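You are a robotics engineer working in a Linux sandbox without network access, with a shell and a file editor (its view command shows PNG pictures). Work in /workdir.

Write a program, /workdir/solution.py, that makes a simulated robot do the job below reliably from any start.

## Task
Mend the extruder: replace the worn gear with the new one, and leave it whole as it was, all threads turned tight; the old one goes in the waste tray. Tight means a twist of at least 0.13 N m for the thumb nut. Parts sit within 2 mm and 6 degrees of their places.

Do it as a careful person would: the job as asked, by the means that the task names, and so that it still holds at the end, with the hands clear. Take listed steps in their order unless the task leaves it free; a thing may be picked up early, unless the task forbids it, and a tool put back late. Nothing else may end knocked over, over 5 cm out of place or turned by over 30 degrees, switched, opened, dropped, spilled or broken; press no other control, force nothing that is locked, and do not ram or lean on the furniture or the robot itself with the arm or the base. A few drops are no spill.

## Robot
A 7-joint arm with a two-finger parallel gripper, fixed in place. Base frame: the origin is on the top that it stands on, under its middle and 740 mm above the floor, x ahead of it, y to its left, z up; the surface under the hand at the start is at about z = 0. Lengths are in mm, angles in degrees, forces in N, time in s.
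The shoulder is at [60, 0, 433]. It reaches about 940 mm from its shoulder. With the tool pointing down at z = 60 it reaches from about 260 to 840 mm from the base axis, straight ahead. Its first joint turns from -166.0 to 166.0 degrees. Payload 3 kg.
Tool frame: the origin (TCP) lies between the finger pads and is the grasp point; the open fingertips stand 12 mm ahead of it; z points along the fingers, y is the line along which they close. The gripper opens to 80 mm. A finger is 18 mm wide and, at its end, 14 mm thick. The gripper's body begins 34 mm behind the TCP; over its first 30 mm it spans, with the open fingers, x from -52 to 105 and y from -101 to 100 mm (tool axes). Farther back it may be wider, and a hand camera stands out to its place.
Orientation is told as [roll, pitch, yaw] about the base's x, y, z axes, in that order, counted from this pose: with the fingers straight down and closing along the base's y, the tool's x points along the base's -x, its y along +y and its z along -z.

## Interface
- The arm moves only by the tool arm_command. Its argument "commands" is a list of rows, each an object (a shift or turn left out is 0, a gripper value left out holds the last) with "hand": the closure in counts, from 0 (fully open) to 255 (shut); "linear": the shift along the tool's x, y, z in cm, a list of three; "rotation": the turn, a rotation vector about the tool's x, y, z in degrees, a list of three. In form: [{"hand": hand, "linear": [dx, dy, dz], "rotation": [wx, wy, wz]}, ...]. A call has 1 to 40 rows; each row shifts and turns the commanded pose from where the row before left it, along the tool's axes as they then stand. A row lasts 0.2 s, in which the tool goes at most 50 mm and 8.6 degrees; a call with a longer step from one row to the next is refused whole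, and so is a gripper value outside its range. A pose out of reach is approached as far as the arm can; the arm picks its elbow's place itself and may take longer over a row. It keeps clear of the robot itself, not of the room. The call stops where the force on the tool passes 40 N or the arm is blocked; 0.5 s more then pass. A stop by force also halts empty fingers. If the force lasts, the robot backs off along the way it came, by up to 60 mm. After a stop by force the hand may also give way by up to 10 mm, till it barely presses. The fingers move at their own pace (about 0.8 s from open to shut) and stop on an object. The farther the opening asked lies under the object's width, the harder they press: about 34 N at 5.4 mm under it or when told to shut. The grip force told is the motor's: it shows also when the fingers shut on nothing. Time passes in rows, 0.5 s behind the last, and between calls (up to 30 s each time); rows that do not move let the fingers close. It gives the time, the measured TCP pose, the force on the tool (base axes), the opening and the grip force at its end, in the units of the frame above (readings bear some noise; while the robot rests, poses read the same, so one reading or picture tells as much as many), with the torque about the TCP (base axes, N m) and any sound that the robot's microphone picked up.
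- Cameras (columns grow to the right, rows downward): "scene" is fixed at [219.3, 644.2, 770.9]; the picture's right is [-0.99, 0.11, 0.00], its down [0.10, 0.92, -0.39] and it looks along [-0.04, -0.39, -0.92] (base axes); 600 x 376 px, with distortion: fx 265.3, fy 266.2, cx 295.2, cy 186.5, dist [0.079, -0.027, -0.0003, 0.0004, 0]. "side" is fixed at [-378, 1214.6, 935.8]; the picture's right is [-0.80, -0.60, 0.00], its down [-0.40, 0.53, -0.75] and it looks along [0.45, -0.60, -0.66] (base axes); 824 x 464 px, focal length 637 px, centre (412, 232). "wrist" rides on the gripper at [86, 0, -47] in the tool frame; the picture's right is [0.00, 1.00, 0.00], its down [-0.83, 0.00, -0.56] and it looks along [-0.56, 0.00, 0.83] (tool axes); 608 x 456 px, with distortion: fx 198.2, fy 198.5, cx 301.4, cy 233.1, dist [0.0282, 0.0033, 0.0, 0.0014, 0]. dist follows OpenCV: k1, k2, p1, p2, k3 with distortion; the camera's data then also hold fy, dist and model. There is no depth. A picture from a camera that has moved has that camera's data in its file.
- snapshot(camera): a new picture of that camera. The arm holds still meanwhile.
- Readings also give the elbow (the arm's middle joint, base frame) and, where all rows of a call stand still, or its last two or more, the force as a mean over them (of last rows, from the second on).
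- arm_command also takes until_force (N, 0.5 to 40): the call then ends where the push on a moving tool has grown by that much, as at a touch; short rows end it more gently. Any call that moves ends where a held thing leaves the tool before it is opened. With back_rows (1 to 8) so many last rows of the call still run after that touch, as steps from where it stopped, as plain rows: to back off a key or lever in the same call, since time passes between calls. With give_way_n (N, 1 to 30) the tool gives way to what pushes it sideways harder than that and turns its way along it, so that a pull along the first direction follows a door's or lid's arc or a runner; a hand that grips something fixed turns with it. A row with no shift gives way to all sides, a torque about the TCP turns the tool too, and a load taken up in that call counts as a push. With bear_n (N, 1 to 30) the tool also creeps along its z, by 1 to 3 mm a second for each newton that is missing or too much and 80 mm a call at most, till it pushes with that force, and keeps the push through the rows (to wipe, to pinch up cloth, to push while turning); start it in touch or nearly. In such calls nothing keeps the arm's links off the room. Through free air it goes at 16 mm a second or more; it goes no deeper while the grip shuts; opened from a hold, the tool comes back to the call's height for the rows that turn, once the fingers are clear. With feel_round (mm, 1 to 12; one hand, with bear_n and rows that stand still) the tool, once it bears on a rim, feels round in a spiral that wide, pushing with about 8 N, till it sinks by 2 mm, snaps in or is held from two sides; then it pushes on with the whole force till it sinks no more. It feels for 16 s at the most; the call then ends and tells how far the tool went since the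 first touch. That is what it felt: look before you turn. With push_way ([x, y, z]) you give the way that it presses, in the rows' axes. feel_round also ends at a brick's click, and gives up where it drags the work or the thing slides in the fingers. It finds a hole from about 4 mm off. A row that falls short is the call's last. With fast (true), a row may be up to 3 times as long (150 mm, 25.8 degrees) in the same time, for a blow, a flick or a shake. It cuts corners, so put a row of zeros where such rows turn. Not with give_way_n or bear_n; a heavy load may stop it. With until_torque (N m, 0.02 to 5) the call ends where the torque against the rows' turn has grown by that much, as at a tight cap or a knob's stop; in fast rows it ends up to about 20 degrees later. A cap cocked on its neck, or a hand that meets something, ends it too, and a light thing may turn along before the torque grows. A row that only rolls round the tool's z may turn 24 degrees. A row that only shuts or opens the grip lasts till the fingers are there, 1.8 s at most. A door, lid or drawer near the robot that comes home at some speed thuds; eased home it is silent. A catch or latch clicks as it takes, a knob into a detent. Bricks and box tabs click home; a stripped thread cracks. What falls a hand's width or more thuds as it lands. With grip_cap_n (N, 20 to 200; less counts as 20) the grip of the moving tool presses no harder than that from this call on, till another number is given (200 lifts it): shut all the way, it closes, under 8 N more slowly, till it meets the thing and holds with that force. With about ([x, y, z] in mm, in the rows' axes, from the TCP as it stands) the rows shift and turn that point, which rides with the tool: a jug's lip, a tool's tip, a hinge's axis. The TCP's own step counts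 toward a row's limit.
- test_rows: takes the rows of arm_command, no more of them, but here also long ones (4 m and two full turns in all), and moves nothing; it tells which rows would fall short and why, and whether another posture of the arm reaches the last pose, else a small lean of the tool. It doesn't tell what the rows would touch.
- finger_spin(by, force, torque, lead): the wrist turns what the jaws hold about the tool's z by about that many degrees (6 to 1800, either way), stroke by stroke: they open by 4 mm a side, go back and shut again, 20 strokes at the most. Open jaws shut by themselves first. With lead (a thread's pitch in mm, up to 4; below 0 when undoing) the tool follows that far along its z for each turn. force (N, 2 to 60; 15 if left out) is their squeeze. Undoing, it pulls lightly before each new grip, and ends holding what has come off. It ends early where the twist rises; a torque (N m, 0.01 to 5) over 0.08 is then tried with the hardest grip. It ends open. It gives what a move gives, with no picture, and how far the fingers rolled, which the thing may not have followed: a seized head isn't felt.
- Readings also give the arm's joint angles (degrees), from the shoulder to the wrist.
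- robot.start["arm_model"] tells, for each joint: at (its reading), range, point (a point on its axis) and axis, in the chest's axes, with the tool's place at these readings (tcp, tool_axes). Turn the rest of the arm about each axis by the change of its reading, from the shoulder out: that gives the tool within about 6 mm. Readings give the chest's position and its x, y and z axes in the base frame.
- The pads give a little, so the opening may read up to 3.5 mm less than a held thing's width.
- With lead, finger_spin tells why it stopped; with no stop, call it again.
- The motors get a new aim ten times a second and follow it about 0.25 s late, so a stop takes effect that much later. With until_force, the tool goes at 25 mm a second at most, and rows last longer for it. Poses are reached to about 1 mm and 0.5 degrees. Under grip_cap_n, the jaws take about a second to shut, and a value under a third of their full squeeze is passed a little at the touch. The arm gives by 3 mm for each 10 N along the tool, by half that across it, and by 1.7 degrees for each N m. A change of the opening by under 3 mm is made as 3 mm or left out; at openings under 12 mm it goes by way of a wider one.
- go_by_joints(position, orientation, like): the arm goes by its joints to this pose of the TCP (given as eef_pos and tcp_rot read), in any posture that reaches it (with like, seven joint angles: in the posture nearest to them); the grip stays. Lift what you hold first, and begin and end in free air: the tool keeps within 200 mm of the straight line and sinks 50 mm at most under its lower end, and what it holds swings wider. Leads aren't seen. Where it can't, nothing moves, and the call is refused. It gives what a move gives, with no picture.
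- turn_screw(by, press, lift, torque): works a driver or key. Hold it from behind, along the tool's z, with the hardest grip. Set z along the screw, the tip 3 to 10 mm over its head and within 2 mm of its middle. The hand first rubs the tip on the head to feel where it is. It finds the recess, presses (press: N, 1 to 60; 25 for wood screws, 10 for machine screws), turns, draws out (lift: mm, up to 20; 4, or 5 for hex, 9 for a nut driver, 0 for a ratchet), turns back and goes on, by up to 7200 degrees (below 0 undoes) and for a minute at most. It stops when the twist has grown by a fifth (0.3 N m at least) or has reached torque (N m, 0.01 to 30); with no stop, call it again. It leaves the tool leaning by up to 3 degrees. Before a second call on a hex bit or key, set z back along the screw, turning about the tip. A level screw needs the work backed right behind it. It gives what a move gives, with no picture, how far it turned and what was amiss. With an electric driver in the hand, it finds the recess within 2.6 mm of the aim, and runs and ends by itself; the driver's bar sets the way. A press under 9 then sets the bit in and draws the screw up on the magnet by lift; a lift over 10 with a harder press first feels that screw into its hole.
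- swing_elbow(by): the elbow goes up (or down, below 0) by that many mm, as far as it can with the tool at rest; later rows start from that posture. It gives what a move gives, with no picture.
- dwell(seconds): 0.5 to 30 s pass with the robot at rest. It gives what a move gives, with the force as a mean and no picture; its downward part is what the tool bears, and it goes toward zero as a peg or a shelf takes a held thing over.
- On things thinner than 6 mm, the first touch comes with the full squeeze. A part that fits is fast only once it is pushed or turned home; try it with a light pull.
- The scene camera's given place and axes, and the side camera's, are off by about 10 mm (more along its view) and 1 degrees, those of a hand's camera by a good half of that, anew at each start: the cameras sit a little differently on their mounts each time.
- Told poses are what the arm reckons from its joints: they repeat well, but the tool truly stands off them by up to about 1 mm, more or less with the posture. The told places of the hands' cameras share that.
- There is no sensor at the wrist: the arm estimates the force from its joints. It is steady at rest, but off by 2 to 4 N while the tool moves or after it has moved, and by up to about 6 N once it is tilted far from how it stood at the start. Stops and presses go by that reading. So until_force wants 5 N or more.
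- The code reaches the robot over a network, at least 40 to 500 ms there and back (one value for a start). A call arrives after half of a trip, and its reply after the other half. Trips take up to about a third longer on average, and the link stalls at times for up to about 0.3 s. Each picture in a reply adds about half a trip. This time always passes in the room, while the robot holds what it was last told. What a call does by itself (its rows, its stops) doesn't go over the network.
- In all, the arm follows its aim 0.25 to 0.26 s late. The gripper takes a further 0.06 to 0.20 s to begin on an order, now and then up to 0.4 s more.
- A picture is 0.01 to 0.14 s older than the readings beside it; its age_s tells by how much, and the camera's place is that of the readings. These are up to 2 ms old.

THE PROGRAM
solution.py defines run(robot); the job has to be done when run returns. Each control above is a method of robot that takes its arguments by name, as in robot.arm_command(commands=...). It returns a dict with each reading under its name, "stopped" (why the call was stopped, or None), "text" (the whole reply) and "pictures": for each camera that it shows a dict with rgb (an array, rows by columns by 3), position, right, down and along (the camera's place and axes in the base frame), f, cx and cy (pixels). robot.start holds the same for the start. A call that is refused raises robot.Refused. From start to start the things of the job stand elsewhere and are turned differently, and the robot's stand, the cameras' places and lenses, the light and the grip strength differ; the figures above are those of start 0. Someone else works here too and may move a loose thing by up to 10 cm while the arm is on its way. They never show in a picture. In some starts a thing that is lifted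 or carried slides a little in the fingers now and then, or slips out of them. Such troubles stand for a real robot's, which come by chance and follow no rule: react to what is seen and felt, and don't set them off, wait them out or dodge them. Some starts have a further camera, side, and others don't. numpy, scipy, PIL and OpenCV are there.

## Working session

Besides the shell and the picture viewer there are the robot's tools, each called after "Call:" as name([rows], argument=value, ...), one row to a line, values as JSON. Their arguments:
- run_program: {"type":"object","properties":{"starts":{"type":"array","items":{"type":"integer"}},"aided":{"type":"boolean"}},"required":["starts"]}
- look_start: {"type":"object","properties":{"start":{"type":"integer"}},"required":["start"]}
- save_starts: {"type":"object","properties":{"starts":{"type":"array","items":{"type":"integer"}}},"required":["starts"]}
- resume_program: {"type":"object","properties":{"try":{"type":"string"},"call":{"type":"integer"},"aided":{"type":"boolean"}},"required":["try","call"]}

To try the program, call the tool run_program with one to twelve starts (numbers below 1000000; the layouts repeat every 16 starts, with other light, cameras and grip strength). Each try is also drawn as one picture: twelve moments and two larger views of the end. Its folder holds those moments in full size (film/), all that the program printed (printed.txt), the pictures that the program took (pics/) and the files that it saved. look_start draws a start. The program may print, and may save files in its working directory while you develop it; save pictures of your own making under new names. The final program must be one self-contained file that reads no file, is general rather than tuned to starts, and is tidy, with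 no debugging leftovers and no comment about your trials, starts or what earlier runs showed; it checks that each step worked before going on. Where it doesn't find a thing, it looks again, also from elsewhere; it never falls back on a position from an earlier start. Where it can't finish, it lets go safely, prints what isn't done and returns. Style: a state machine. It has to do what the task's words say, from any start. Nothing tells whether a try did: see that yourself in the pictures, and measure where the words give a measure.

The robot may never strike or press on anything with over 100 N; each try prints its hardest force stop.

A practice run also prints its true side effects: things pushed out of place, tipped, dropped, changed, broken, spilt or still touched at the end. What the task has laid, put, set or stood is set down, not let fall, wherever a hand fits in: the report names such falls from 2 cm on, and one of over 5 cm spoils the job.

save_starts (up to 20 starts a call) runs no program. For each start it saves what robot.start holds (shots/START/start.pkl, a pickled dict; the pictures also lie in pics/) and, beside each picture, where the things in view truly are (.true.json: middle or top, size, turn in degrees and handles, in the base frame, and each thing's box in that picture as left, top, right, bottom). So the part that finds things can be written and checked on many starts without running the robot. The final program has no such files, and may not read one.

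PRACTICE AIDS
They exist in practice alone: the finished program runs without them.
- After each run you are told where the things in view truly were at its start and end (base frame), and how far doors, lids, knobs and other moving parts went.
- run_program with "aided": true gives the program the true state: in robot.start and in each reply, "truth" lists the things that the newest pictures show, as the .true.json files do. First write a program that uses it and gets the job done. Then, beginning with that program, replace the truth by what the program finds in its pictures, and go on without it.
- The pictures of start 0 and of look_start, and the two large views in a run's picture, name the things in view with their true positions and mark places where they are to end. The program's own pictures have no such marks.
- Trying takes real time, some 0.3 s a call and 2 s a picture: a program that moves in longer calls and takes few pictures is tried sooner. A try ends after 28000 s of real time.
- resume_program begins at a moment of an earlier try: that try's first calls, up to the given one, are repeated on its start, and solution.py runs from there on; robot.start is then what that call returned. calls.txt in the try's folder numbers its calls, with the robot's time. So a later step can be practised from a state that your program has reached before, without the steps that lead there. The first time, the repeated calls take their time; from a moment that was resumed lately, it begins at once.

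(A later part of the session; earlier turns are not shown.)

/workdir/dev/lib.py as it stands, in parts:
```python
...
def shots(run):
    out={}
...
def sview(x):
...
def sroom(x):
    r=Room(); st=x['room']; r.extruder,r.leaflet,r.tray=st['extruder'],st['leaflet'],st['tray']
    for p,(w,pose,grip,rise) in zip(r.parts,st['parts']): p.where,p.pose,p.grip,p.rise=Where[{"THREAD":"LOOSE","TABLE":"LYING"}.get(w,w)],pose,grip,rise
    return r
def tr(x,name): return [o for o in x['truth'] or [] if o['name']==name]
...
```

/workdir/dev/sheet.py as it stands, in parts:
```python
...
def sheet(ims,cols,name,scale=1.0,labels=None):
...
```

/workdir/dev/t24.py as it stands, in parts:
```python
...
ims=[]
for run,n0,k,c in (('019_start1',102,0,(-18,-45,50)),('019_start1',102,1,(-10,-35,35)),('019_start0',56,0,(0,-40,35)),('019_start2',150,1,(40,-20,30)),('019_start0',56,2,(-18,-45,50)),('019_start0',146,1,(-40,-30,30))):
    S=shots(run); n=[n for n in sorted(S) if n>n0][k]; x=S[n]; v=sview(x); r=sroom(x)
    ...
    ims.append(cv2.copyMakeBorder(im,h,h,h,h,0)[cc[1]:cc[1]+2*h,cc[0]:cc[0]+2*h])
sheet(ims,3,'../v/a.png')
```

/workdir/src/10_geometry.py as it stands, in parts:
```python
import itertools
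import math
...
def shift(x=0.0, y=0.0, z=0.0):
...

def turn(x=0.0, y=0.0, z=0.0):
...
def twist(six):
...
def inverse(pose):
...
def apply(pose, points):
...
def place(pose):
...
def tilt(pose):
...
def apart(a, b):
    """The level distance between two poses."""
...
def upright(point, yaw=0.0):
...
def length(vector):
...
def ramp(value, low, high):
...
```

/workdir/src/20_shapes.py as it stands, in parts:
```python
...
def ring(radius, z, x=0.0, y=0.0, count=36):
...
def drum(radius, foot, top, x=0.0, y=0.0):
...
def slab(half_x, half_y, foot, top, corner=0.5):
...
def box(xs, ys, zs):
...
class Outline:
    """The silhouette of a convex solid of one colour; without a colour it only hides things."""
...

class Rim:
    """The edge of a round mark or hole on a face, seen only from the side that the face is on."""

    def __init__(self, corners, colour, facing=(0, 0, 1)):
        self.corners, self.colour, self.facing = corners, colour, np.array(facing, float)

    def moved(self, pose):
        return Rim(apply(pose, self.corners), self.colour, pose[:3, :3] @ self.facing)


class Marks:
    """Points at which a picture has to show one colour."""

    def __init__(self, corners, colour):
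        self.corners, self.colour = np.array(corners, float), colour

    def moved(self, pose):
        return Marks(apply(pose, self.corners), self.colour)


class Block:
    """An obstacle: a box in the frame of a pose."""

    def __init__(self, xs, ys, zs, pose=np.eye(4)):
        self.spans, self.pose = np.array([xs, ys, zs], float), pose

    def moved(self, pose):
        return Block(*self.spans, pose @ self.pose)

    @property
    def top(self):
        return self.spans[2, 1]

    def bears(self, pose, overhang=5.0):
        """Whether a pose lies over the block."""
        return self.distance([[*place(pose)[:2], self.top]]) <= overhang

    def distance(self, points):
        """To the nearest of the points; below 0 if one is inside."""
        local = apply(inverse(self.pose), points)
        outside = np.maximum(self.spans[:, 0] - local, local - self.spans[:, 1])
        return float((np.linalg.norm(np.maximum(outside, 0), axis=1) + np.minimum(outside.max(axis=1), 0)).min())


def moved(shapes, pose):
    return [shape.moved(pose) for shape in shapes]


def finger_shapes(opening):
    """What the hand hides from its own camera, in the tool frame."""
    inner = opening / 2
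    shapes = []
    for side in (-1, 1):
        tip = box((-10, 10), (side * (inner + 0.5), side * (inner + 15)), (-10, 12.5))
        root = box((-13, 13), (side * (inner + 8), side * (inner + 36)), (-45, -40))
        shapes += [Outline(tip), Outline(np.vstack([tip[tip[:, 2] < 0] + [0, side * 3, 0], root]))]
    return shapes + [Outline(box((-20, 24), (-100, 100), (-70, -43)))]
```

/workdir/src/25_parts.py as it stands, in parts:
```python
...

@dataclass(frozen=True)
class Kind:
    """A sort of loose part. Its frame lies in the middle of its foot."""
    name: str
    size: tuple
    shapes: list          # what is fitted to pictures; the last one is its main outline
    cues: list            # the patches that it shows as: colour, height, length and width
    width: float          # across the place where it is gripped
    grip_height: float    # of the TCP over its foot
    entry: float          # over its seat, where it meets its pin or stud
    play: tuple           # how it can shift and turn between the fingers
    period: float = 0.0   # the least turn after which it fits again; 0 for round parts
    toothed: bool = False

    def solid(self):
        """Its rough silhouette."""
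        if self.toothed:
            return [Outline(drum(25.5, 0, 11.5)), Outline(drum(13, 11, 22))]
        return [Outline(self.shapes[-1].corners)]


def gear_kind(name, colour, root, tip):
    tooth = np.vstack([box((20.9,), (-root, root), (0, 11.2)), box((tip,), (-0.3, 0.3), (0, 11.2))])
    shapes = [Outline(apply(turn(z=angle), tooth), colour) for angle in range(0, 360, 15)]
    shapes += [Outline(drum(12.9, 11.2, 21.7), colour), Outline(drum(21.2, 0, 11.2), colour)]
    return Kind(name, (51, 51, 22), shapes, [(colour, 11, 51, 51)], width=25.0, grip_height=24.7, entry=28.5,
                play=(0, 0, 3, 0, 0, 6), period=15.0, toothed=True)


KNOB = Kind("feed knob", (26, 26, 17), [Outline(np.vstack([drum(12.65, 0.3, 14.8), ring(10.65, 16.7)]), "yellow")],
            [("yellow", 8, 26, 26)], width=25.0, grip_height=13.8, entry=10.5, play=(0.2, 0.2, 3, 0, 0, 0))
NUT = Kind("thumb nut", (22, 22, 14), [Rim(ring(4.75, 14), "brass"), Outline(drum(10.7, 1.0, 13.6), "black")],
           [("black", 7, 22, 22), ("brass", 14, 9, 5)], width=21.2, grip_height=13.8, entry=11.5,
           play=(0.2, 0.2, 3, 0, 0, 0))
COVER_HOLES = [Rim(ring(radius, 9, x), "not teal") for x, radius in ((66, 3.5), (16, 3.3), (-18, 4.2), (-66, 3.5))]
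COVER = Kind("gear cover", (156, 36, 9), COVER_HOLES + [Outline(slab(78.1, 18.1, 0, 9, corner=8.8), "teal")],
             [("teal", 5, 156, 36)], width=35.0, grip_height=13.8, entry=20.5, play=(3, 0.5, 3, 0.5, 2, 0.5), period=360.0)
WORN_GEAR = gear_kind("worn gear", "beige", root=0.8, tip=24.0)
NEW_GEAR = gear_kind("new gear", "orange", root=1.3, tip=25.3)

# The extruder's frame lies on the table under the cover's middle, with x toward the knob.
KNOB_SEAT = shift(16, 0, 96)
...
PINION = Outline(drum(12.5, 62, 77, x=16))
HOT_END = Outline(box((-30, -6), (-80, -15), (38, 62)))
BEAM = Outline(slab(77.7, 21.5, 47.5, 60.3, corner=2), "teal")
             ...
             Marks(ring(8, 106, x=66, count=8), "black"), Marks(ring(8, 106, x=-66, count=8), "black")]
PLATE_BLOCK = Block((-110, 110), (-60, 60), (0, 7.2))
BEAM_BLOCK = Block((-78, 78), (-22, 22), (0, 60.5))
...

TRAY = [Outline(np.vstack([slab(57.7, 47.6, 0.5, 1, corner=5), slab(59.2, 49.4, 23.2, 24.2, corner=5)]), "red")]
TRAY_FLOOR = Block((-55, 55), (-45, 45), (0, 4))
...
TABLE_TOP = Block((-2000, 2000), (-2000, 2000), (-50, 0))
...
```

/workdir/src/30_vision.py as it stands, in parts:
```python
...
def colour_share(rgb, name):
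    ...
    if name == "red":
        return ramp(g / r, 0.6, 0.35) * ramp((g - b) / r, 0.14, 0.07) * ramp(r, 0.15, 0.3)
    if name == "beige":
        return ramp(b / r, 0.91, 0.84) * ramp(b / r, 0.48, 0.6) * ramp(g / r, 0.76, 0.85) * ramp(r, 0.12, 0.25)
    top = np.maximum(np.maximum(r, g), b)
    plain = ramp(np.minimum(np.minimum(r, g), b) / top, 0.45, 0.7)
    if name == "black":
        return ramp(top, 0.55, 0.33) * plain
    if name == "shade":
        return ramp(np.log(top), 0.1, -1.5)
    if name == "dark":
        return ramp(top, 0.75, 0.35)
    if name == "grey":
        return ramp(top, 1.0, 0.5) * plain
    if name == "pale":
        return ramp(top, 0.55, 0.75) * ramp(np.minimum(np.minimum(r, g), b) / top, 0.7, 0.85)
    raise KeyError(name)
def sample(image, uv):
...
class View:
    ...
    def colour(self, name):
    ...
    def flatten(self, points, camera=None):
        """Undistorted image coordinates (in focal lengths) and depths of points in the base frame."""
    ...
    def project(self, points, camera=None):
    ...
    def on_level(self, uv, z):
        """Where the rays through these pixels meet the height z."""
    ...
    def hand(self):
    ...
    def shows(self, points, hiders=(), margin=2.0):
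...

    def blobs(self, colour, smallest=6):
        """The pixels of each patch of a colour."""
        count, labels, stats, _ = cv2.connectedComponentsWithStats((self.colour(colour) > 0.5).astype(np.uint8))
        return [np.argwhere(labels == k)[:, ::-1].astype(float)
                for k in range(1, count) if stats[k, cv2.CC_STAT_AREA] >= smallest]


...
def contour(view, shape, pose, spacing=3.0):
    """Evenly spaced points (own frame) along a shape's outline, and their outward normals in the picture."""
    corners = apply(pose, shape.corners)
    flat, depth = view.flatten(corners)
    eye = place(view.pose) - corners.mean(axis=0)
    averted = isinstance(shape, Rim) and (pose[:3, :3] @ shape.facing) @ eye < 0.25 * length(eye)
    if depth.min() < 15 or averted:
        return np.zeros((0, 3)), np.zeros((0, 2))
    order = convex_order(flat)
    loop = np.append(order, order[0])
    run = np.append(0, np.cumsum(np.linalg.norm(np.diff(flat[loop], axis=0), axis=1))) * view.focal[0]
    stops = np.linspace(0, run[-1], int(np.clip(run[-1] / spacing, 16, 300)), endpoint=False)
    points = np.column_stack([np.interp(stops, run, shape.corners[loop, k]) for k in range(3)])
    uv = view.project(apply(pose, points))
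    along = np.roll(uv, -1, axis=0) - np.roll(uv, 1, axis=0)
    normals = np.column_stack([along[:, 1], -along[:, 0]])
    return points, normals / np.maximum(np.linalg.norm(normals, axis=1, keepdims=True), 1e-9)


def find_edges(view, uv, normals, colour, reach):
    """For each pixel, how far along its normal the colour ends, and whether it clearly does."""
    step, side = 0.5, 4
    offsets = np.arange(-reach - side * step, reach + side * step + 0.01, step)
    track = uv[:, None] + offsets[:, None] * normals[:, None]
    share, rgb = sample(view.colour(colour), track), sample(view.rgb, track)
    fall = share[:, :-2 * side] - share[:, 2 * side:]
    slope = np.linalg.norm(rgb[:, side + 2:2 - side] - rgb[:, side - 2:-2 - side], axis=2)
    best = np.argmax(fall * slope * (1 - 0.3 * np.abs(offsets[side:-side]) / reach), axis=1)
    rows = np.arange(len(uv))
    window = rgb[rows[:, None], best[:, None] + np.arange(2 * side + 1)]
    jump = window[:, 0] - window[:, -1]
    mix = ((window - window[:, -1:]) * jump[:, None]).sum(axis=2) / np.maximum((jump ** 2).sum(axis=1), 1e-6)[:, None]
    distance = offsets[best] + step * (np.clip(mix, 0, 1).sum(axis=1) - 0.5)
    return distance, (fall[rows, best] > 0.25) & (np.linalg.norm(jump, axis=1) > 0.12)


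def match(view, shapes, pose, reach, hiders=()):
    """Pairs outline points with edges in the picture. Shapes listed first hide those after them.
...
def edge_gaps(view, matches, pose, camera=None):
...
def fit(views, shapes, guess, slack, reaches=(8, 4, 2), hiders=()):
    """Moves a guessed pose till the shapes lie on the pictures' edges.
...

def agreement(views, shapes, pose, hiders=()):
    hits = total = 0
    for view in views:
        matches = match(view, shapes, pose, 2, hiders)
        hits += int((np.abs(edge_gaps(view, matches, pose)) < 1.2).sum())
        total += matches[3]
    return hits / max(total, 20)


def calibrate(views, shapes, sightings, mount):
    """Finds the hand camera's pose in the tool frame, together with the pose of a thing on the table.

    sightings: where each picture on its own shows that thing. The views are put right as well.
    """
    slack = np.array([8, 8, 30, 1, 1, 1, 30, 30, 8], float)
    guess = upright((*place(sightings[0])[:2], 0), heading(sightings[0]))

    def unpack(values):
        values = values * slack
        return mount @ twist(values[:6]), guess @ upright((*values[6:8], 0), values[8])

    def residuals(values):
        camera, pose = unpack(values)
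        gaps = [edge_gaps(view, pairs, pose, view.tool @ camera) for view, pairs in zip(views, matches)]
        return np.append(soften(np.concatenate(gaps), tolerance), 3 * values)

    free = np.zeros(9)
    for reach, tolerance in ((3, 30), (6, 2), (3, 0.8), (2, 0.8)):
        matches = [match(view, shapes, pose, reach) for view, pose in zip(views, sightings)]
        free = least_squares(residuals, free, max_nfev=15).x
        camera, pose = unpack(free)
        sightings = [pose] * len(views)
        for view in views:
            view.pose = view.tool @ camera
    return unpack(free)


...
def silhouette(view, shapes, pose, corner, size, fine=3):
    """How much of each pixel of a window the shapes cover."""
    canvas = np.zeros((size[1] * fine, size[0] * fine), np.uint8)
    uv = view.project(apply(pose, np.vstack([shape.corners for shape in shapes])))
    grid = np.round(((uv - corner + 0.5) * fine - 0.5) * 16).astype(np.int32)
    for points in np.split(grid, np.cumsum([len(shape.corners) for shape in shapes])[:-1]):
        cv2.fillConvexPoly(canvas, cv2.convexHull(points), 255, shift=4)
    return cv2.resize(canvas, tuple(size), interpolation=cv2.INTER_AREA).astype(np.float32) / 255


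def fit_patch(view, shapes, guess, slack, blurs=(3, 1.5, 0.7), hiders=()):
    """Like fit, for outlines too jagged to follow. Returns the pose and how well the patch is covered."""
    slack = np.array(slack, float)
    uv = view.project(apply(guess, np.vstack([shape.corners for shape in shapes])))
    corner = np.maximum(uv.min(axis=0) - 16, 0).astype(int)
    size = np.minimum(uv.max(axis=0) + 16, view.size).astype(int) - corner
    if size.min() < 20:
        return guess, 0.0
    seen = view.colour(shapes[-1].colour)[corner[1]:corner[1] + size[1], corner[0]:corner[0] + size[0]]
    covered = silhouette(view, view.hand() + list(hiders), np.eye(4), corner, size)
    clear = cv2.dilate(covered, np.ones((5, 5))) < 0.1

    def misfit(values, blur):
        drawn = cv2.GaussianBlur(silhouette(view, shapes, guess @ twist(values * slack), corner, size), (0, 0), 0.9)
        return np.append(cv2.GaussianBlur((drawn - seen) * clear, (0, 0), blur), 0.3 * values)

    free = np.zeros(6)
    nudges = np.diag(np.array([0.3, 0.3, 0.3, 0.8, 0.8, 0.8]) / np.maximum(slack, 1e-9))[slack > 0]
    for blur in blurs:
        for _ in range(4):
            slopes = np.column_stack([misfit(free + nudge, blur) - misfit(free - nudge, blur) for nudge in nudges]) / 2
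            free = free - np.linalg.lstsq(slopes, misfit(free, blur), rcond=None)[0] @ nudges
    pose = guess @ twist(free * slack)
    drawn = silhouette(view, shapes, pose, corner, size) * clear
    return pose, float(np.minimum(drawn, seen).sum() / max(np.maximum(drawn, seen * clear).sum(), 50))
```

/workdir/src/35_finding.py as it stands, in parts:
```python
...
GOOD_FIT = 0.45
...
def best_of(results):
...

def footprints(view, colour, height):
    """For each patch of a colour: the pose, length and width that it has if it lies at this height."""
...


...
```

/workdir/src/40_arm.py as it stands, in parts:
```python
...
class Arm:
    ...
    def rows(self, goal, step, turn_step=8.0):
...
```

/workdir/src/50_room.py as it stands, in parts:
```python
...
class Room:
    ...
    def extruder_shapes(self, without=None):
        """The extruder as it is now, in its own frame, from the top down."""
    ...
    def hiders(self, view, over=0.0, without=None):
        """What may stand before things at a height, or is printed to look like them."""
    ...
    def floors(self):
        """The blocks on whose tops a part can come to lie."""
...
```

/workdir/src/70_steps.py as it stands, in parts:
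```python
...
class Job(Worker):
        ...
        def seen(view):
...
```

View /workdir/v/a.png

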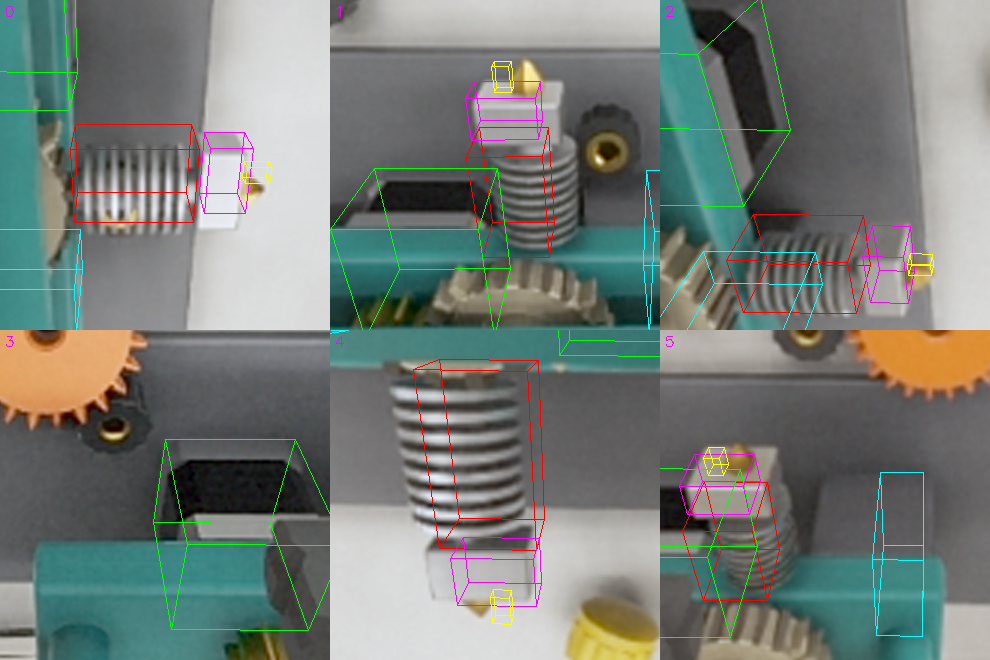

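```bash
cd /workdir/dev; cat > t25.py <<'E'
from lib import *
# nozzle triangulation
A=[];b=[]
for run,n0 in (('019_start1',102),('019_start0',56),('019_start0',146)):
    S=shots(run)
    for n in [n for n in sorted(S) if n>n0][:3]:
        x=S[n]; v=sview(x); r=sroom(x); E,s=fit([v],r.extruder_shapes(),r.extruder,(4,4,.5,0,0,2))
        g=v.project(apply(E,(-23,-66,54)))
        bl=[p for p in v.blobs('brass',3) if length(p.mean(0)-g)<8 and len(p)<150]
        if not bl: continue
        P=apply(inverse(E),v.on_level(bl[0].mean(0),54)[0]); eye=apply(inverse(E),place(v.pose)); d=(P-eye)/length(P-eye)
        M=np.eye(3)-np.outer(d,d); A.append(M); b.append(M@eye)
print(len(A),np.linalg.lstsq(np.vstack(A),np.concatenate(b),rcond=None)[0])
ims=[];ims2=[]
for run,n0,loc,k in (('019_start1',102,(-42,-33,15),1),('019_start2',90,(52,-43,15),0),('019_start2',90,(52,-43,15),1),('019_start4',83,(35,-42,16),0),('019_start4',83,(35,-42,16),1),('019_start4',83,(35,-42,16),2)):
    S=shots(run); x=S[[n for n in sorted(S) if n>n0][k]]; v=sview(x); c=np.round(v.project(apply(x['room']['extruder'],loc))).astype(int); h=30
    cut=lambda im: cv2.resize(im[c[1]-h:c[1]+h,c[0]-h:c[0]+h],(180,180),interpolation=cv2.INTER_NEAREST)
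    ims.append(cut(np.clip(v.rgb[...,::-1]*400,0,255).astype(np.uint8)))
    ims2.append(cut((np.dstack([v.colour('black'),v.colour('black'),v.colour('brass')])*255).astype(np.uint8)))
    t=v.rgb.max(2)+.03; print(run,k,np.round([sample(t,v.project(apply(x['room']['extruder'],np.add(loc,[d]))))[0] for d in ((8.5,0,6),(0,-10,0),(20,-8,-7),(-16,-8,-7),(0,14,-7))],2))
sheet(ims+ims2,6,'../v/a.png')
E
python3 t25.py
```

```text
6 [-23.11 -66.32  52.99]
019_start1 1 [0.11 0.1  0.68 0.34 0.17]
019_start2 0 [0.31 0.42 0.51 0.43 0.28]
019_start2 1 [0.22 0.18 0.47 0.38 0.2 ]
019_start4 0 [0.24 0.29 0.43 0.19 0.25]
019_start4 1 [0.19 0.16 0.4  0.8  0.18]
019_start4 2 [0.49 0.49 0.48 0.48 0.47]
```

View /workdir/v/a.png

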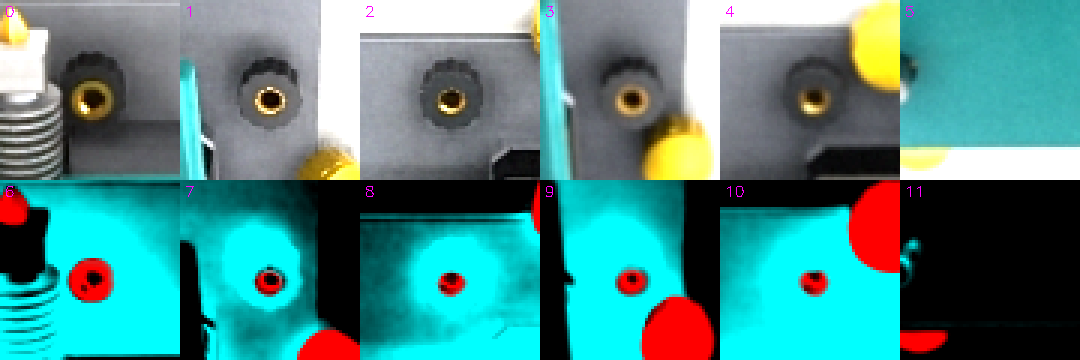

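```bash
cd /workdir; cp -r src dev/src_018; python3 - <<'E'
def sub(p, old, new, cnt=1):
    s=open(p).read(); assert s.count(old)>=1, (p, old[:60]); assert cnt!=1 or s.count(old)==1, (p, old[:60], s.count(old)); open(p,'w').write(s.replace(old,new))
def between(p, a, b, new):
    s=open(p).read(); i=s.index(a); j=s.index(b,i) if b else len(s); open(p,'w').write(s[:i]+new+s[j:])

# ---- shapes
p='src/20_shapes.py'
between(p,'class Rim:','class Marks:','''class Rim:
    """A round mark or hole on a face, seen only from the side that the face is on."""

    def __init__(self, corners, colour, facing=(0, 0, 1)):
        self.corners, self.colour, self.facing = corners, colour, np.array(facing, float)

    def moved(self, pose):
        return Rim(apply(pose, self.corners), self.colour, pose[:3, :3] @ self.facing)

    def faces(self, eye):
        way = eye - self.corners.mean(axis=0)
        return self.facing @ way > 0.25 * length(way)


''')
between(p,'class Block:','def moved(shapes','''class Block:
    """A solid box, given by its spans in the frame of a pose."""

    def __init__(self, xs, ys, zs, pose=np.eye(4)):
        spans = np.array([xs, ys, zs], float)
        self.pose, self.half = pose @ shift(*spans.mean(axis=1)), np.ptp(spans, axis=1) / 2

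    def moved(self, pose):
        block = copy.copy(self)
        block.pose = pose @ self.pose
        return block

    @property
    def top(self):
        return self.pose[2, 3] + np.abs(self.pose[2, :3]) @ self.half

    @property
    def foot(self):
        return 2 * self.pose[2, 3] - self.top

    def bears(self, pose, overhang=5.0):
        """Whether a pose lies over the block."""
        return (np.abs(apply(inverse(self.pose), place(pose)))[:2] <= self.half[:2] + overhang).all()


def separation(blocks, others):
    """The least gap between two sets of blocks, by their separating axes; below 0 if they overlap."""
    relative = inverse(np.array([block.pose for block in blocks]))[:, None] @ np.array([block.pose for block in others])
    turns, offsets = relative[..., :3, :3], relative[..., None, :3, 3]
    edges = turns.swapaxes(-1, -2)
    crossed = np.cross(np.eye(3)[:, None], edges[:, :, None]).reshape(len(blocks), len(others), 9, 3)
    axes = np.concatenate([np.broadcast_to(np.eye(3), edges.shape), edges, crossed], axis=2)
    spans = (np.abs(axes) * np.array([block.half for block in blocks])[:, None, None]
             + np.abs(axes @ turns) * np.array([block.half for block in others])[:, None]).sum(axis=3)
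    gaps = (np.abs((axes * offsets).sum(axis=3)) - spans - 1e-3) / np.maximum(np.linalg.norm(axes, axis=3), 1e-9)
    return float(gaps.max(axis=2).min())


''')
sub('src/10_geometry.py','import itertools','import copy\nimport itertools')

# ---- parts
p='src/25_parts.py'
between(p,'@dataclass(frozen=True)\nclass Kind','# The extruder\'s frame','''@dataclass(frozen=True)
class Waist:
    """A place at which a part can be gripped: its width, and from what height to what height it runs."""
    width: float
    foot: float
    top: float


@dataclass(frozen=True)
class Kind:
    """A sort of loose part. Its frame lies in the middle of its foot."""
    name: str
    size: tuple
    shapes: list          # what is fitted to pictures; the last one is its main outline
    cues: list            # the patches that it shows as: colour, height, length and width
    waists: list          # the first is for fitting it, the last for turning it over
    entry: float          # over its seat, where it meets its pin or stud
    play: tuple           # how it can shift and turn between the fingers
    ends: tuple = ()      # the marks that tell its head from its foot
    period: float = 0.0   # the least turn after which it fits again; 0 for round parts
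    toothed: bool = False

    @property
    def middle(self):
        return shift(z=self.size[2] / 2)

    @property
    def grip_height(self):
        """Of the TCP over its foot, in the grip for fitting it."""
        return self.waists[0].foot + TIP_ROOM + TIP

    def solid(self):
        """Its rough silhouette."""
        if self.toothed:
            return [Outline(drum(25.5, 0, 11.5)), Outline(drum(13, 11, 22))]
        return [Outline(self.shapes[-1].corners)]

    def lowest(self, pose):
        return min(apply(pose, shape.corners)[:, 2].min() for shape in self.solid())

    def block(self, pose):
        x, y, z = self.size
        return Block((-x / 2, x / 2), (-y / 2, y / 2), (0, z), pose)


def gear_kind(name, colour, root, tip):
    tooth = np.vstack([box((20.9,), (-root, root), (0, 11.2)), box((tip,), (-0.3, 0.3), (0, 11.2))])
    shapes = [Outline(apply(turn(z=angle), tooth), colour) for angle in range(0, 360, 15)]
    shapes += [Outline(drum(12.9, 11.2, 21.7), colour), Outline(drum(21.2, 0, 11.2), colour)]
    return Kind(name, (51, 51, 22), shapes, [(colour, 11, 51, 51)], [Waist(25.0, 10.9, 21.7), Waist(2 * tip - 1.5, 0, 15)],
                entry=28.5, play=(0, 0, 3, 0, 0, 6), period=15.0, toothed=True)


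TIP = 12.0              # from the TCP to the fingertips
TIP_ROOM = 1.8          # left between the fingertips and what is under them
BELOW = (0, 0, -1)

KNOB = Kind("feed knob", (26, 26, 17), [Outline(np.vstack([drum(12.65, 0.3, 14.8), ring(10.65, 16.7)]), "yellow")],
            [("yellow", 8, 26, 26)], [Waist(25.0, 0, 14.8)], entry=10.5, play=(0.2, 0.2, 3, 0, 0, 0),
            ends=(Rim(ring(1.2, 16.7), "bright"), Rim(ring(1.2, 0), "not bright", BELOW)))
NUT = Kind("thumb nut", (22, 22, 14),
           [Rim(ring(4.75, 14), "brass"), Rim(ring(6.8, 0), "brass", BELOW), Outline(drum(10.7, 1.0, 13.6), "soot")],
           [("black", 7, 22, 22), ("brass", 12, 11, 5)], [Waist(21.2, 0, 13.6)], entry=11.5, play=(0.2, 0.2, 3, 0, 0, 0),
           ends=(Rim(ring(6.0, 14), "not brass"), Rim(ring(5.6, 0), "brass", BELOW)))
COVER_HOLES = [Rim(ring(radius, 9, x), "not teal") for x, radius in ((66, 3.5), (16, 3.3), (-18, 4.2), (-66, 3.5))]
COVER = Kind("gear cover", (156, 36, 9), COVER_HOLES + [Outline(slab(78.1, 18.1, 0, 9, corner=8.8), "teal")],
             [("teal", 5, 156, 36)], [Waist(35.0, 0, 9)], entry=20.5, play=(3, 0.5, 3, 0.5, 2, 0.5), period=360.0)
WORN_GEAR = gear_kind("worn gear", "beige", root=0.8, tip=24.0)
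NEW_GEAR = gear_kind("new gear", "orange", root=1.3, tip=25.3)

''')
sub(p,"HOT_END = Outline(box((-30, -6), (-80, -15), (38, 62)))","HOT_END = Outline(np.vstack([apply(shift(-23, 0, 53) @ turn(x=90), drum(10.5, 20, 64)), [[-23, -71, 53]]]))")
between(p,'PLATE_BLOCK =','TRAY = [','''PLATE_BLOCK = Block((-110, 110), (-60, 60), (0, 7.8))
BEAM_BLOCK = Block((-78, 78), (-22, 22), (47, 60.5))
COVER_BLOCK = Block((-78, 78), (-18, 18), (86.5, 95.5))
BODY_BLOCKS = [PLATE_BLOCK, BEAM_BLOCK, Block((-5, 37), (-21, 21), (0, 47)), Block((-71, -43), (-21, 21), (0, 47)),
               Block((-33, -13), (-53, -22), (43, 63)), Block((-32, -14), (-70, -53), (47, 59.5)),
               Block((58, 74), (-8, 8), (60, 86.5)), Block((-74, -58), (-8, 8), (60, 86.5)), Block((4, 28), (-12, 12), (60, 77))]
BODY_BLOCKS += [Block((x - 3, x + 3), (-3, 3), (60, top)) for x, top in ((66, 107), (-66, 107), (16, 107), (-18, 93))]

''')

# ---- vision
p='src/30_vision.py'
sub(p,'''    if name == "shade":''','''    if name == "soot":
        return -np.log(np.minimum(top, 1)) / 1.2 * plain
    if name == "shade":''')
sub(p,'''    averted = isinstance(shape, Rim) and (pose[:3, :3] @ shape.facing) @ eye < 0.25 * length(eye)
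    if depth.min() < 15 or averted:''','''    if depth.min() < 15 or (isinstance(shape, Rim) and not shape.moved(pose).faces(place(view.pose))):''')
sub(p,'''    eye = place(view.pose) - corners.mean(axis=0)
''','')
sub(p,'''    corners = apply(pose, shape.corners)
    flat, depth = view.flatten(corners)
    if depth''','''    flat, depth = view.flatten(apply(pose, shape.corners))
    if depth''')
sub(p,'''    return distance, (fall[rows, best] > 0.25) & (np.linalg.norm(jump, axis=1) > 0.12)''','''    plain_step = np.linalg.norm(jump, axis=1) > np.minimum(0.12, 0.3 * window.max(axis=(1, 2)))
    return distance, (fall[rows, best] > 0.25) & plain_step''')
between(p,'def fit_patch(',None,'''class Patch:
    """The window of a picture in which some shapes of one colour are expected."""

    def __init__(self, view, shapes, guess, hiders):
        uv = view.project(apply(guess, np.vstack([shape.corners for shape in shapes])))
        self.view, self.shapes = view, shapes
        self.corner = np.clip(uv.min(axis=0) - 16, 0, view.size - 8).astype(int)
        self.size = np.clip(uv.max(axis=0) + 16, self.corner + 8, view.size).astype(int) - self.corner
        covered = silhouette(view, view.hand() + list(hiders), np.eye(4), self.corner, self.size)
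        self.clear = cv2.dilate(covered, np.ones((5, 5))) < 0.1
        (left, top), (right, bottom) = self.corner, self.corner + self.size
        self.seen = view.colour(shapes[-1].colour)[top:bottom, left:right] * self.clear

    def drawn(self, pose):
        return cv2.GaussianBlur(silhouette(self.view, self.shapes, pose, self.corner, self.size), (0, 0), 0.9) * self.clear


def fit_patch(views, shapes, guess, slack, blurs=(3, 1.5, 0.7), hiders=()):
    """Like fit, for outlines too jagged to follow. Returns the pose and how well the patches are covered."""
    slack = np.array(slack, float)
    patches = [Patch(view, shapes, guess, hiders) for view in views]

    def misfit(values, blur):
        pose = guess @ twist(values * slack)
        return np.concatenate([cv2.GaussianBlur(patch.drawn(pose) - patch.seen, (0, 0), blur).ravel() for patch in patches]
                              + [0.3 * values])

    free = np.zeros(6)
    nudges = np.diag(np.array([0.3, 0.3, 0.3, 0.8, 0.8, 0.8]) / np.maximum(slack, 1e-9))[slack > 0]
    for blur in blurs:
        for _ in range(4):
            slopes = np.column_stack([misfit(free + nudge, blur) - misfit(free - nudge, blur) for nudge in nudges]) / 2
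            free = free - np.linalg.lstsq(slopes, misfit(free, blur), rcond=None)[0] @ nudges
    pose = guess @ twist(free * slack)
    both = np.hstack([np.stack([patch.drawn(pose).ravel(), patch.seen.ravel()]) for patch in patches])
    return pose, float(both.min(axis=0).sum() / max(both.max(axis=0).sum(), 50))


''')
E
cd dev; cat > t26.py <<'E'
from lib import *
# what do the knob's ends look like
for run,n,name in (('017_start9',None,'feed knob'),):
    S=shots(run); rows=[]
    for n in sorted(S):
        x=S[n]; t=tr(x,name)
        if not t or t[0]['centre'][2]>12 : continue
        v=sview(x); c=np.array(t[0]['centre']); g=upright((*c[:2],0))
        if not v.shows(c): continue
        p,s=fit([v],KNOB.shapes,g,(3,3,0,0,0,0))
        if s<.5: continue
        inner=sample(v.rgb,v.project(apply(p,ring(1.2,16.7)))).mean(0); outer=sample(v.rgb,v.project(apply(p,ring(7,16.7)))).mean(0)
        rows.append(1); print(n,t[0]['tilt'],round(length(place(v.pose)-c)),round(s,2),inner,outer) if len(rows)%3==0 or t[0]['tilt']>90 and len(rows)%2 else 0
E
python3 t26.py
```

```text
24 180 237 1.0 [0.49 0.36 0.02] [1.01 0.87 0.12]
31 180 197 0.96 [0.54 0.4  0.05] [1.14 1.02 0.25]
43 180 173 1.0 [0.6  0.46 0.07] [0.95 0.8  0.11]
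48 180 177 1.0 [0.64 0.49 0.09] [0.96 0.8  0.11]
52 180 228 1.0 [0.4  0.28 0.02] [1.09 0.99 0.36]
59 180 243 1.0 [0.67 0.54 0.08] [1.08 0.96 0.25]
73 180 144 0.94 [0.45 0.35 0.1 ] [0.79 0.63 0.05]
77 180 249 1.0 [0.52 0.4  0.05] [1.1  0.99 0.33]
95 180 241 1.0 [0.49 0.36 0.04] [1.1  0.99 0.33]
121 180 245 1.0 [0.51 0.4  0.05] [1.1  0.99 0.32]
130 180 244 1.0 [0.5  0.38 0.04] [1.09 0.99 0.32]
145 180 229 1.0 [0.44 0.33 0.04] [1.1  1.01 0.5 ]
149 180 232 1.0 [0.53 0.4  0.05] [1.08 0.98 0.32]
158 180 168 1.0 [0.61 0.46 0.08] [0.96 0.81 0.11]
167 180 268 1.0 [0.69 0.55 0.14] [1.11 1.03 0.56]
171 180 258 1.0 [0.73 0.6  0.18] [1.11 1.02 0.52]
174 180 256 1.0 [0.71 0.58 0.17] [1.11 1.03 0.55]
203 180 230 1.0 [0.37 0.26 0.02] [1.08 0.99 0.37]
210 180 198 1.0 [0.48 0.35 0.05] [1.07 0.97 0.27]
213 180 197 1.0 [0.49 0.36 0.05] [1.07 0.96 0.26]
216 180 192 1.0 [0.45 0.32 0.04] [1.07 0.96 0.26]
232 180 151 1.0 [0.12 0.07 0.  ] [0.69 0.54 0.09]
276 180 136 0.98 [0.49 0.36 0.06] [0.97 0.83 0.26]
327 180 145 1.0 [0.47 0.35 0.05] [1.   0.88 0.3 ]
330 180 136 1.0 [0.47 0.34 0.05] [0.97 0.83 0.26]
356 180 137 1.0 [0.43 0.3  0.04] [0.96 0.83 0.26]
382 180 137 1.0 [0.44 0.32 0.04] [0.97 0.84 0.27]
405 180 145 1.0 [0.46 0.33 0.03] [1.   0.88 0.29]
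```

```bash
cd /workdir; cat > dev/ed.py <<'E'
def sub(p, old, new, cnt=1):
    p='/workdir/src/'+p; s=open(p).read(); assert s.count(old)>=1, (p, old[:60]); assert cnt!=1 or s.count(old)==1, (p, old[:60], s.count(old)); open(p,'w').write(s.replace(old,new))
def between(p, a, b, new):
    p='/workdir/src/'+p; s=open(p).read(); i=s.index(a); j=s.index(b,i) if b else len(s); open(p,'w').write(s[:i]+new+s[j:])
E
cd dev; python3 - <<'E'
from ed import *
p='25_parts.py'
sub(p,"    ends: tuple = ()      # the marks that tell its head from its foot\n","")
between(p,'KNOB = Kind','COVER_HOLES =','''KNOB = Kind("feed knob", (26, 26, 17),
            [Rim(ring(2.7, 0), "dim", BELOW), Outline(np.vstack([drum(12.65, 0.3, 14.8), ring(10.65, 16.7)]), "yellow")],
            [("yellow", 8, 26, 26)], [Waist(25.0, 0, 14.8)], entry=10.5, play=(0.2, 0.2, 3, 0, 0, 0))
NUT = Kind("thumb nut", (22, 22, 14),
           [Rim(ring(4.75, 14), "brass"), Rim(ring(6.8, 0), "brass", BELOW), Outline(drum(10.7, 1.0, 13.6), "soot")],
           [("black", 7, 22, 22), ("brass", 12, 11, 5)], [Waist(21.2, 0, 13.6)], entry=11.5, play=(0.2, 0.2, 3, 0, 0, 0))
''')
sub(p,'''    def solid(self):
        """Its rough silhouette."""
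        if self.toothed:
            return [Outline(drum(25.5, 0, 11.5)), Outline(drum(13, 11, 22))]
        return [Outline(self.shapes[-1].corners)]
''','''    @property
    def foot_marks(self):
        return [shape for shape in self.shapes if isinstance(shape, Rim) and shape.facing[2] < 0]

    def solid(self, colour=None, teeth=25.5):
        """Its rough silhouette."""
        if self.toothed:
            return [Outline(drum(teeth, 0, 11.2), colour), Outline(drum(12.9, 11.2, 21.7), colour)]
        return [Outline(self.shapes[-1].corners, colour)]
''')
p='30_vision.py'
sub(p,'''    if name == "soot":
        return -np.log(np.minimum(top, 1)) / 1.2 * plain
''','''    if name == "dim":
        return -np.log(top) / 1.2
    if name == "soot":
        return -np.log(top) / 1.2 * plain
''')
between(p,'def agreement(','def calibrate(','''def tally(views, shapes, pose, hiders=()):
    """How many outline points lie on an edge, and how many are in sight."""
    hits = total = 0
    for view in views:
        matches = match(view, shapes, pose, 2, hiders)
        hits += int((np.abs(edge_gaps(view, matches, pose)) < 1.2).sum())
        total += matches[3]
    return hits, total


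def agreement(views, shapes, pose, hiders=()):
    hits, total = tally(views, shapes, pose, hiders)
    return hits / max(total, 20)


''')
sub(p,'''    def blobs(self, colour, smallest=6):
        """The pixels of each patch of a colour."""
        count, labels, stats, _ = cv2.connectedComponentsWithStats((self.colour(colour) > 0.5).astype(np.uint8))
''','''    def blobs(self, colour, smallest=6, hiders=()):
        """The pixels of each patch of a colour, leaving out what the hiders cover."""
        hidden = cv2.dilate(silhouette(self, self.hand() + list(hiders), np.eye(4), (0, 0), self.size, fine=1), np.ones((3, 3)))
        count, labels, stats, _ = cv2.connectedComponentsWithStats(((self.colour(colour) > 0.5) & (hidden == 0)).astype(np.uint8))
''')
sub(p,'''    uv = view.project(apply(pose, np.vstack([shape.corners for shape in shapes])))
    grid = np.round(((uv - corner + 0.5) * fine - 0.5) * 16).astype(np.int32)
    for points in np.split(grid, np.cumsum([len(shape.corners) for shape in shapes])[:-1]):
        cv2.fillConvexPoly(canvas, cv2.convexHull(points), 255, shift=4)
''','''    uv = view.project(apply(pose, np.vstack([np.zeros((0, 3))] + [shape.corners for shape in shapes])))
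    grid = np.round(((uv - corner + 0.5) * fine - 0.5) * 16).astype(np.int32)
    for points in np.split(grid, np.cumsum([len(shape.corners) for shape in shapes], dtype=int))[:-1]:
        cv2.fillConvexPoly(canvas, cv2.convexHull(points), 255, shift=4)
''')
p='35_finding.py'
between(p,'def footprints(',None,'''def footprints(view, colour, height, hiders=()):
    """For each patch of a colour: the pose, length and width that it has if it lies at this height."""
    for pixels in view.blobs(colour, 8, hiders):
        points = view.on_level(pixels, height)[:, :2].astype(np.float32)
        middle, (along, across), yaw = cv2.minAreaRect(points)
        yield upright((*middle, 0), yaw if along >= across else yaw + 90), max(along, across), min(along, across)


def find_tray(view, hiders):
    return best_of(fit([view], TRAY, pose @ turn(z=yaw), (20, 20, 0, 0, 0, 10), (12, 6, 3, 2), hiders)
                   for pose, along, across in footprints(view, "red", 15) if 60 < along < 200 and across > 40
                   for yaw in (0, 90))


def fit_part(view, kind, guess, slack, hiders=()):
    """The pose of a part near a guess, and a score from 0 to 1 that is over GOOD_FIT if it is there."""
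    if not kind.toothed:
        return fit([view], kind.shapes, guess, slack, hiders=hiders)
    yaws = (0, -5, 5) if slack[5] > 3 else (0,)
    pose, cover = best_of(fit_patch([view], kind.shapes, guess @ turn(z=yaw), slack, hiders=hiders) for yaw in yaws)
    return pose, float(ramp(cover, 0.6, 1.0))


def sightings(view, kind, floor, hiders):
    """The poses at which a part that stands on a floor would explain a patch in the picture."""
    for colour, height, long, wide in kind.cues:
        for pose, along, across in footprints(view, colour, floor.top + height, hiders):
            if 0.4 * long < along < 1.2 * long + 2 * kind.size[2] and across > 0.25 * wide and floor.bears(pose, 15):
                hidden = (long - along) / 2
                for slide in (-hidden, hidden) if hidden > 10 and kind is COVER else (0,):
                    yield shift(z=floor.top) @ pose @ shift(slide)


def find_standing(view, kind, hiders):
    """The poses and scores of all that looks like such a part standing on the table."""
    found = [fit_part(view, kind, guess, (8, 8, 0, 0, 0, 8 if kind.period else 0), hiders)
             for guess in sightings(view, kind, TABLE_TOP, hiders)]
    return [(pose, score) for pose, score in found if score >= GOOD_FIT]


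# ---------------------------------------------------------------- finding how a fallen part lies

def attitudes(kind, standing):
    """Poses in which a part may have come to rest about where it would stand."""
    if kind is COVER:
        turns = [turn(y=pitch) @ turn(x=roll) for pitch in (0, -24, 24) for roll in (0, -55, 55)]
    else:
        turns = [turn(), turn(x=180)] + [turn(z=yaw) @ turn(x=90) for yaw in range(0, 360, 45)]
    poses = [standing @ turned @ inverse(kind.middle) for turned in turns]
    return [shift(z=place(standing)[2] - kind.lowest(pose)) @ pose for pose in poses]


def fit_fallen(views, kind, guess, hiders):
    """Like fit_part, for a part that may lean in any way."""
    slack = (8, 8, 8, 20, 20, 10 if kind is COVER else 0)
    if not kind.toothed:
        return fit(views, kind.shapes, guess, slack, (12, 6, 3, 2) if kind is COVER else (7, 4, 2), hiders)
    shapes = kind.solid(kind.shapes[-1].colour, teeth=kind.waists[-1].width / 2 - 1)
    pose, cover = fit_patch(views, shapes, guess, slack, (4, 1.5), hiders)
    return pose, float(ramp(cover, 0.5, 0.95))


def right_way_round(views, kind, pose, hiders):
    """Of a pose and the same turned over, the one at which the pictures bear out the marks on the foot."""
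    def support(pose):
        hits, total = tally(views, kind.foot_marks, pose, hiders)
        return hits - 0.35 * total

    return max((pose, pose @ kind.middle @ turn(x=180) @ inverse(kind.middle)), key=support)
''')
E
cat > t27.py <<'E'
from lib import *
import re
KIND={'feed knob':0,'thumb nut':1,'gear cover':3,'worn gear':4,'new gear':5}
def cases(pat):
    for d in sorted(glob.glob('/workdir/runs/'+pat)):
        run=d.split('/')[-1]; S=shots(run)
        for l in open(d+'/log.txt'):
            m=re.match(r'DROP (\w+ \w+) local \[(.*)\] yaw (\S+) tilt (\d+) foot (\S+) #(\d+)',l)
            if not m: continue
            loc=np.array(eval(m[2])); n0=int(m[6]); tl=int(m[4])
            if loc[2]<0: continue
            plain=tl<2 and float(m[5])<1
            ks=sorted(S); far=S[max(n for n in ks if n<=n0)]
            yield run,n0,m[1],loc,tl,far,([] if plain else [S[n] for n in ks if n>n0][:3])
if __name__=='__main__':
  for run,n0,name,loc,tl,far,xs in cases('019*'):
    if not xs: continue
    room=sroom(xs[0]); kind=room.parts[KIND[name]].kind; views=[sview(x) for x in xs]; c=apply(room.extruder,loc)
    t0=time.time(); floor=max((f for f in room.floors() if f.top<c[2] and f.bears(shift(*c),0)),key=lambda f:f.top)
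    hid=room.hiders(views[0],floor.top+2)
    seeds=[s for s in sightings(sview(far),kind,floor,hid) if apart(s,shift(*c))<40]
    if not seeds: print(run[4:],n0,name,loc,tl,'NO SEED'); seeds=[upright((c[0]+3,c[1]-3,floor.top))]
    res=sorted((fit_fallen(views,kind,g,hid) for g in attitudes(kind,seeds[0])),key=lambda r:-r[1])
    p=right_way_round(views,kind,res[0][0],hid)
    print(run[4:],n0,name,loc,tl,'| seed err %.0f'%apart(seeds[0],shift(*c)),'err',(place(p@kind.middle)-c).round(1),'tilt %.0f'%tilt(p),[(round(tilt(q)),round(s,2)) for q,s in res[:4]],'%.1fs'%(time.time()-t0))
E
python3 t27.py
```

```text
start0 56 feed knob [  7 -96  13] 90 | seed err 1 err [-0.8  0.1  1.1] tilt 93 [(93, 0.84), (93, 0.84), (88, 0.83), (89, 0.79)] 0.7s
start0 146 new gear [-76 -88  11] 180 | seed err 2 err [-0.8 -1.3 10.2] tilt 10 [(10, 0.93), (171, 0.92), (10, 0.92), (75, 0.48)] 0.5s
start0 172 worn gear [ 38 -99  23] 8 | seed err 14 err [  3.7   3.  -11.9] tilt 162 [(162, 0.52), (21, 0.5), (163, 0.48), (35, 0.48)] 0.5s
start1 41 feed knob [530  35  13] 90 NO SEED
start1 41 feed knob [530  35  13] 90 | seed err 4 err [ 3.  -3.  -4.4] tilt 0 [(0, 0.0), (180, 0.0), (90, 0.0), (90, 0.0)] 0.2s
start1 102 thumb nut [-42 -33  15] 180 | seed err 4 err [ 1.8 -1.2 -5.7] tilt 178 [(178, 0.81), (121, 0.71), (125, 0.61), (9, 0.54)] 0.7s
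start1 138 new gear [-63 -72  16] 165 | seed err 3 err [-2.4  2.7  9.8] tilt 26 [(26, 0.92), (156, 0.91), (26, 0.9), (32, 0.83)] 0.5s
start1 177 worn gear [-71 -47  30] 170 | seed err 11 err [ 1.5 -0.2  0.4] tilt 167 [(167, 0.75), (14, 0.74), (26, 0.71), (158, 0.68)] 0.5s
start2 42 feed knob [ 11 -61  17] 0 | seed err 6 err [ 0.9 -0.4 -0.6] tilt 3 [(3, 0.94), (72, 0.85), (64, 0.82), (76, 0.77)] 0.6s
start2 90 thumb nut [ 52 -43  15] 0 | seed err 4 err [0.6 0.1 0.8] tilt 2 [(2, 0.86), (164, 0.59), (23, 0.55), (30, 0.54)] 0.7s
start2 150 new gear [ 74 -71  15] 155 | seed err 4 err [ 1.4 -0.8  0.8] tilt 150 [(150, 0.91), (31, 0.88), (112, 0.64), (111, 0.64)] 0.5s
start2 174 worn gear [  2 -74  12] 173 | seed err 9 err [2.9 1.4 0.7] tilt 145 [(145, 0.6), (151, 0.59), (16, 0.58), (20, 0.57)] 0.5s
start4 26 feed knob [ 13 -56  17] 0 | seed err 2 err [ 0.3  1.2 -0. ] tilt 3 [(3, 0.94), (73, 0.82), (66, 0.8), (74, 0.77)] 0.6s
start4 59 thumb nut [ 66  -1 108] 0 | seed err 4 err [ 0.8 -0.3  1.3] tilt 6 [(6, 0.93), (166, 0.69), (81, 0.49), (80, 0.48)] 0.7s
start4 83 thumb nut [ 35 -42  16] 0 | seed err 30 err [-16.6  23.   -6.5] tilt 102 [(102, 0.21), (100, 0.18), (99, 0.17), (177, 0.17)] 0.7s
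start4 322 gear cover [ 74 -41  20] 11 | seed err 11 err [-0.1  0.9  0.2] tilt 12 [(12, 0.79), (11, 0.79), (12, 0.79), (12, 0.79)] 1.3s
start4 347 new gear [-18   0  96] 0 | seed err 29 err [ -0.1  -0.4 -10.3] tilt 171 [(171, 0.79), (28, 0.53), (94, 0.48), (29, 0.48)] 0.5s
```

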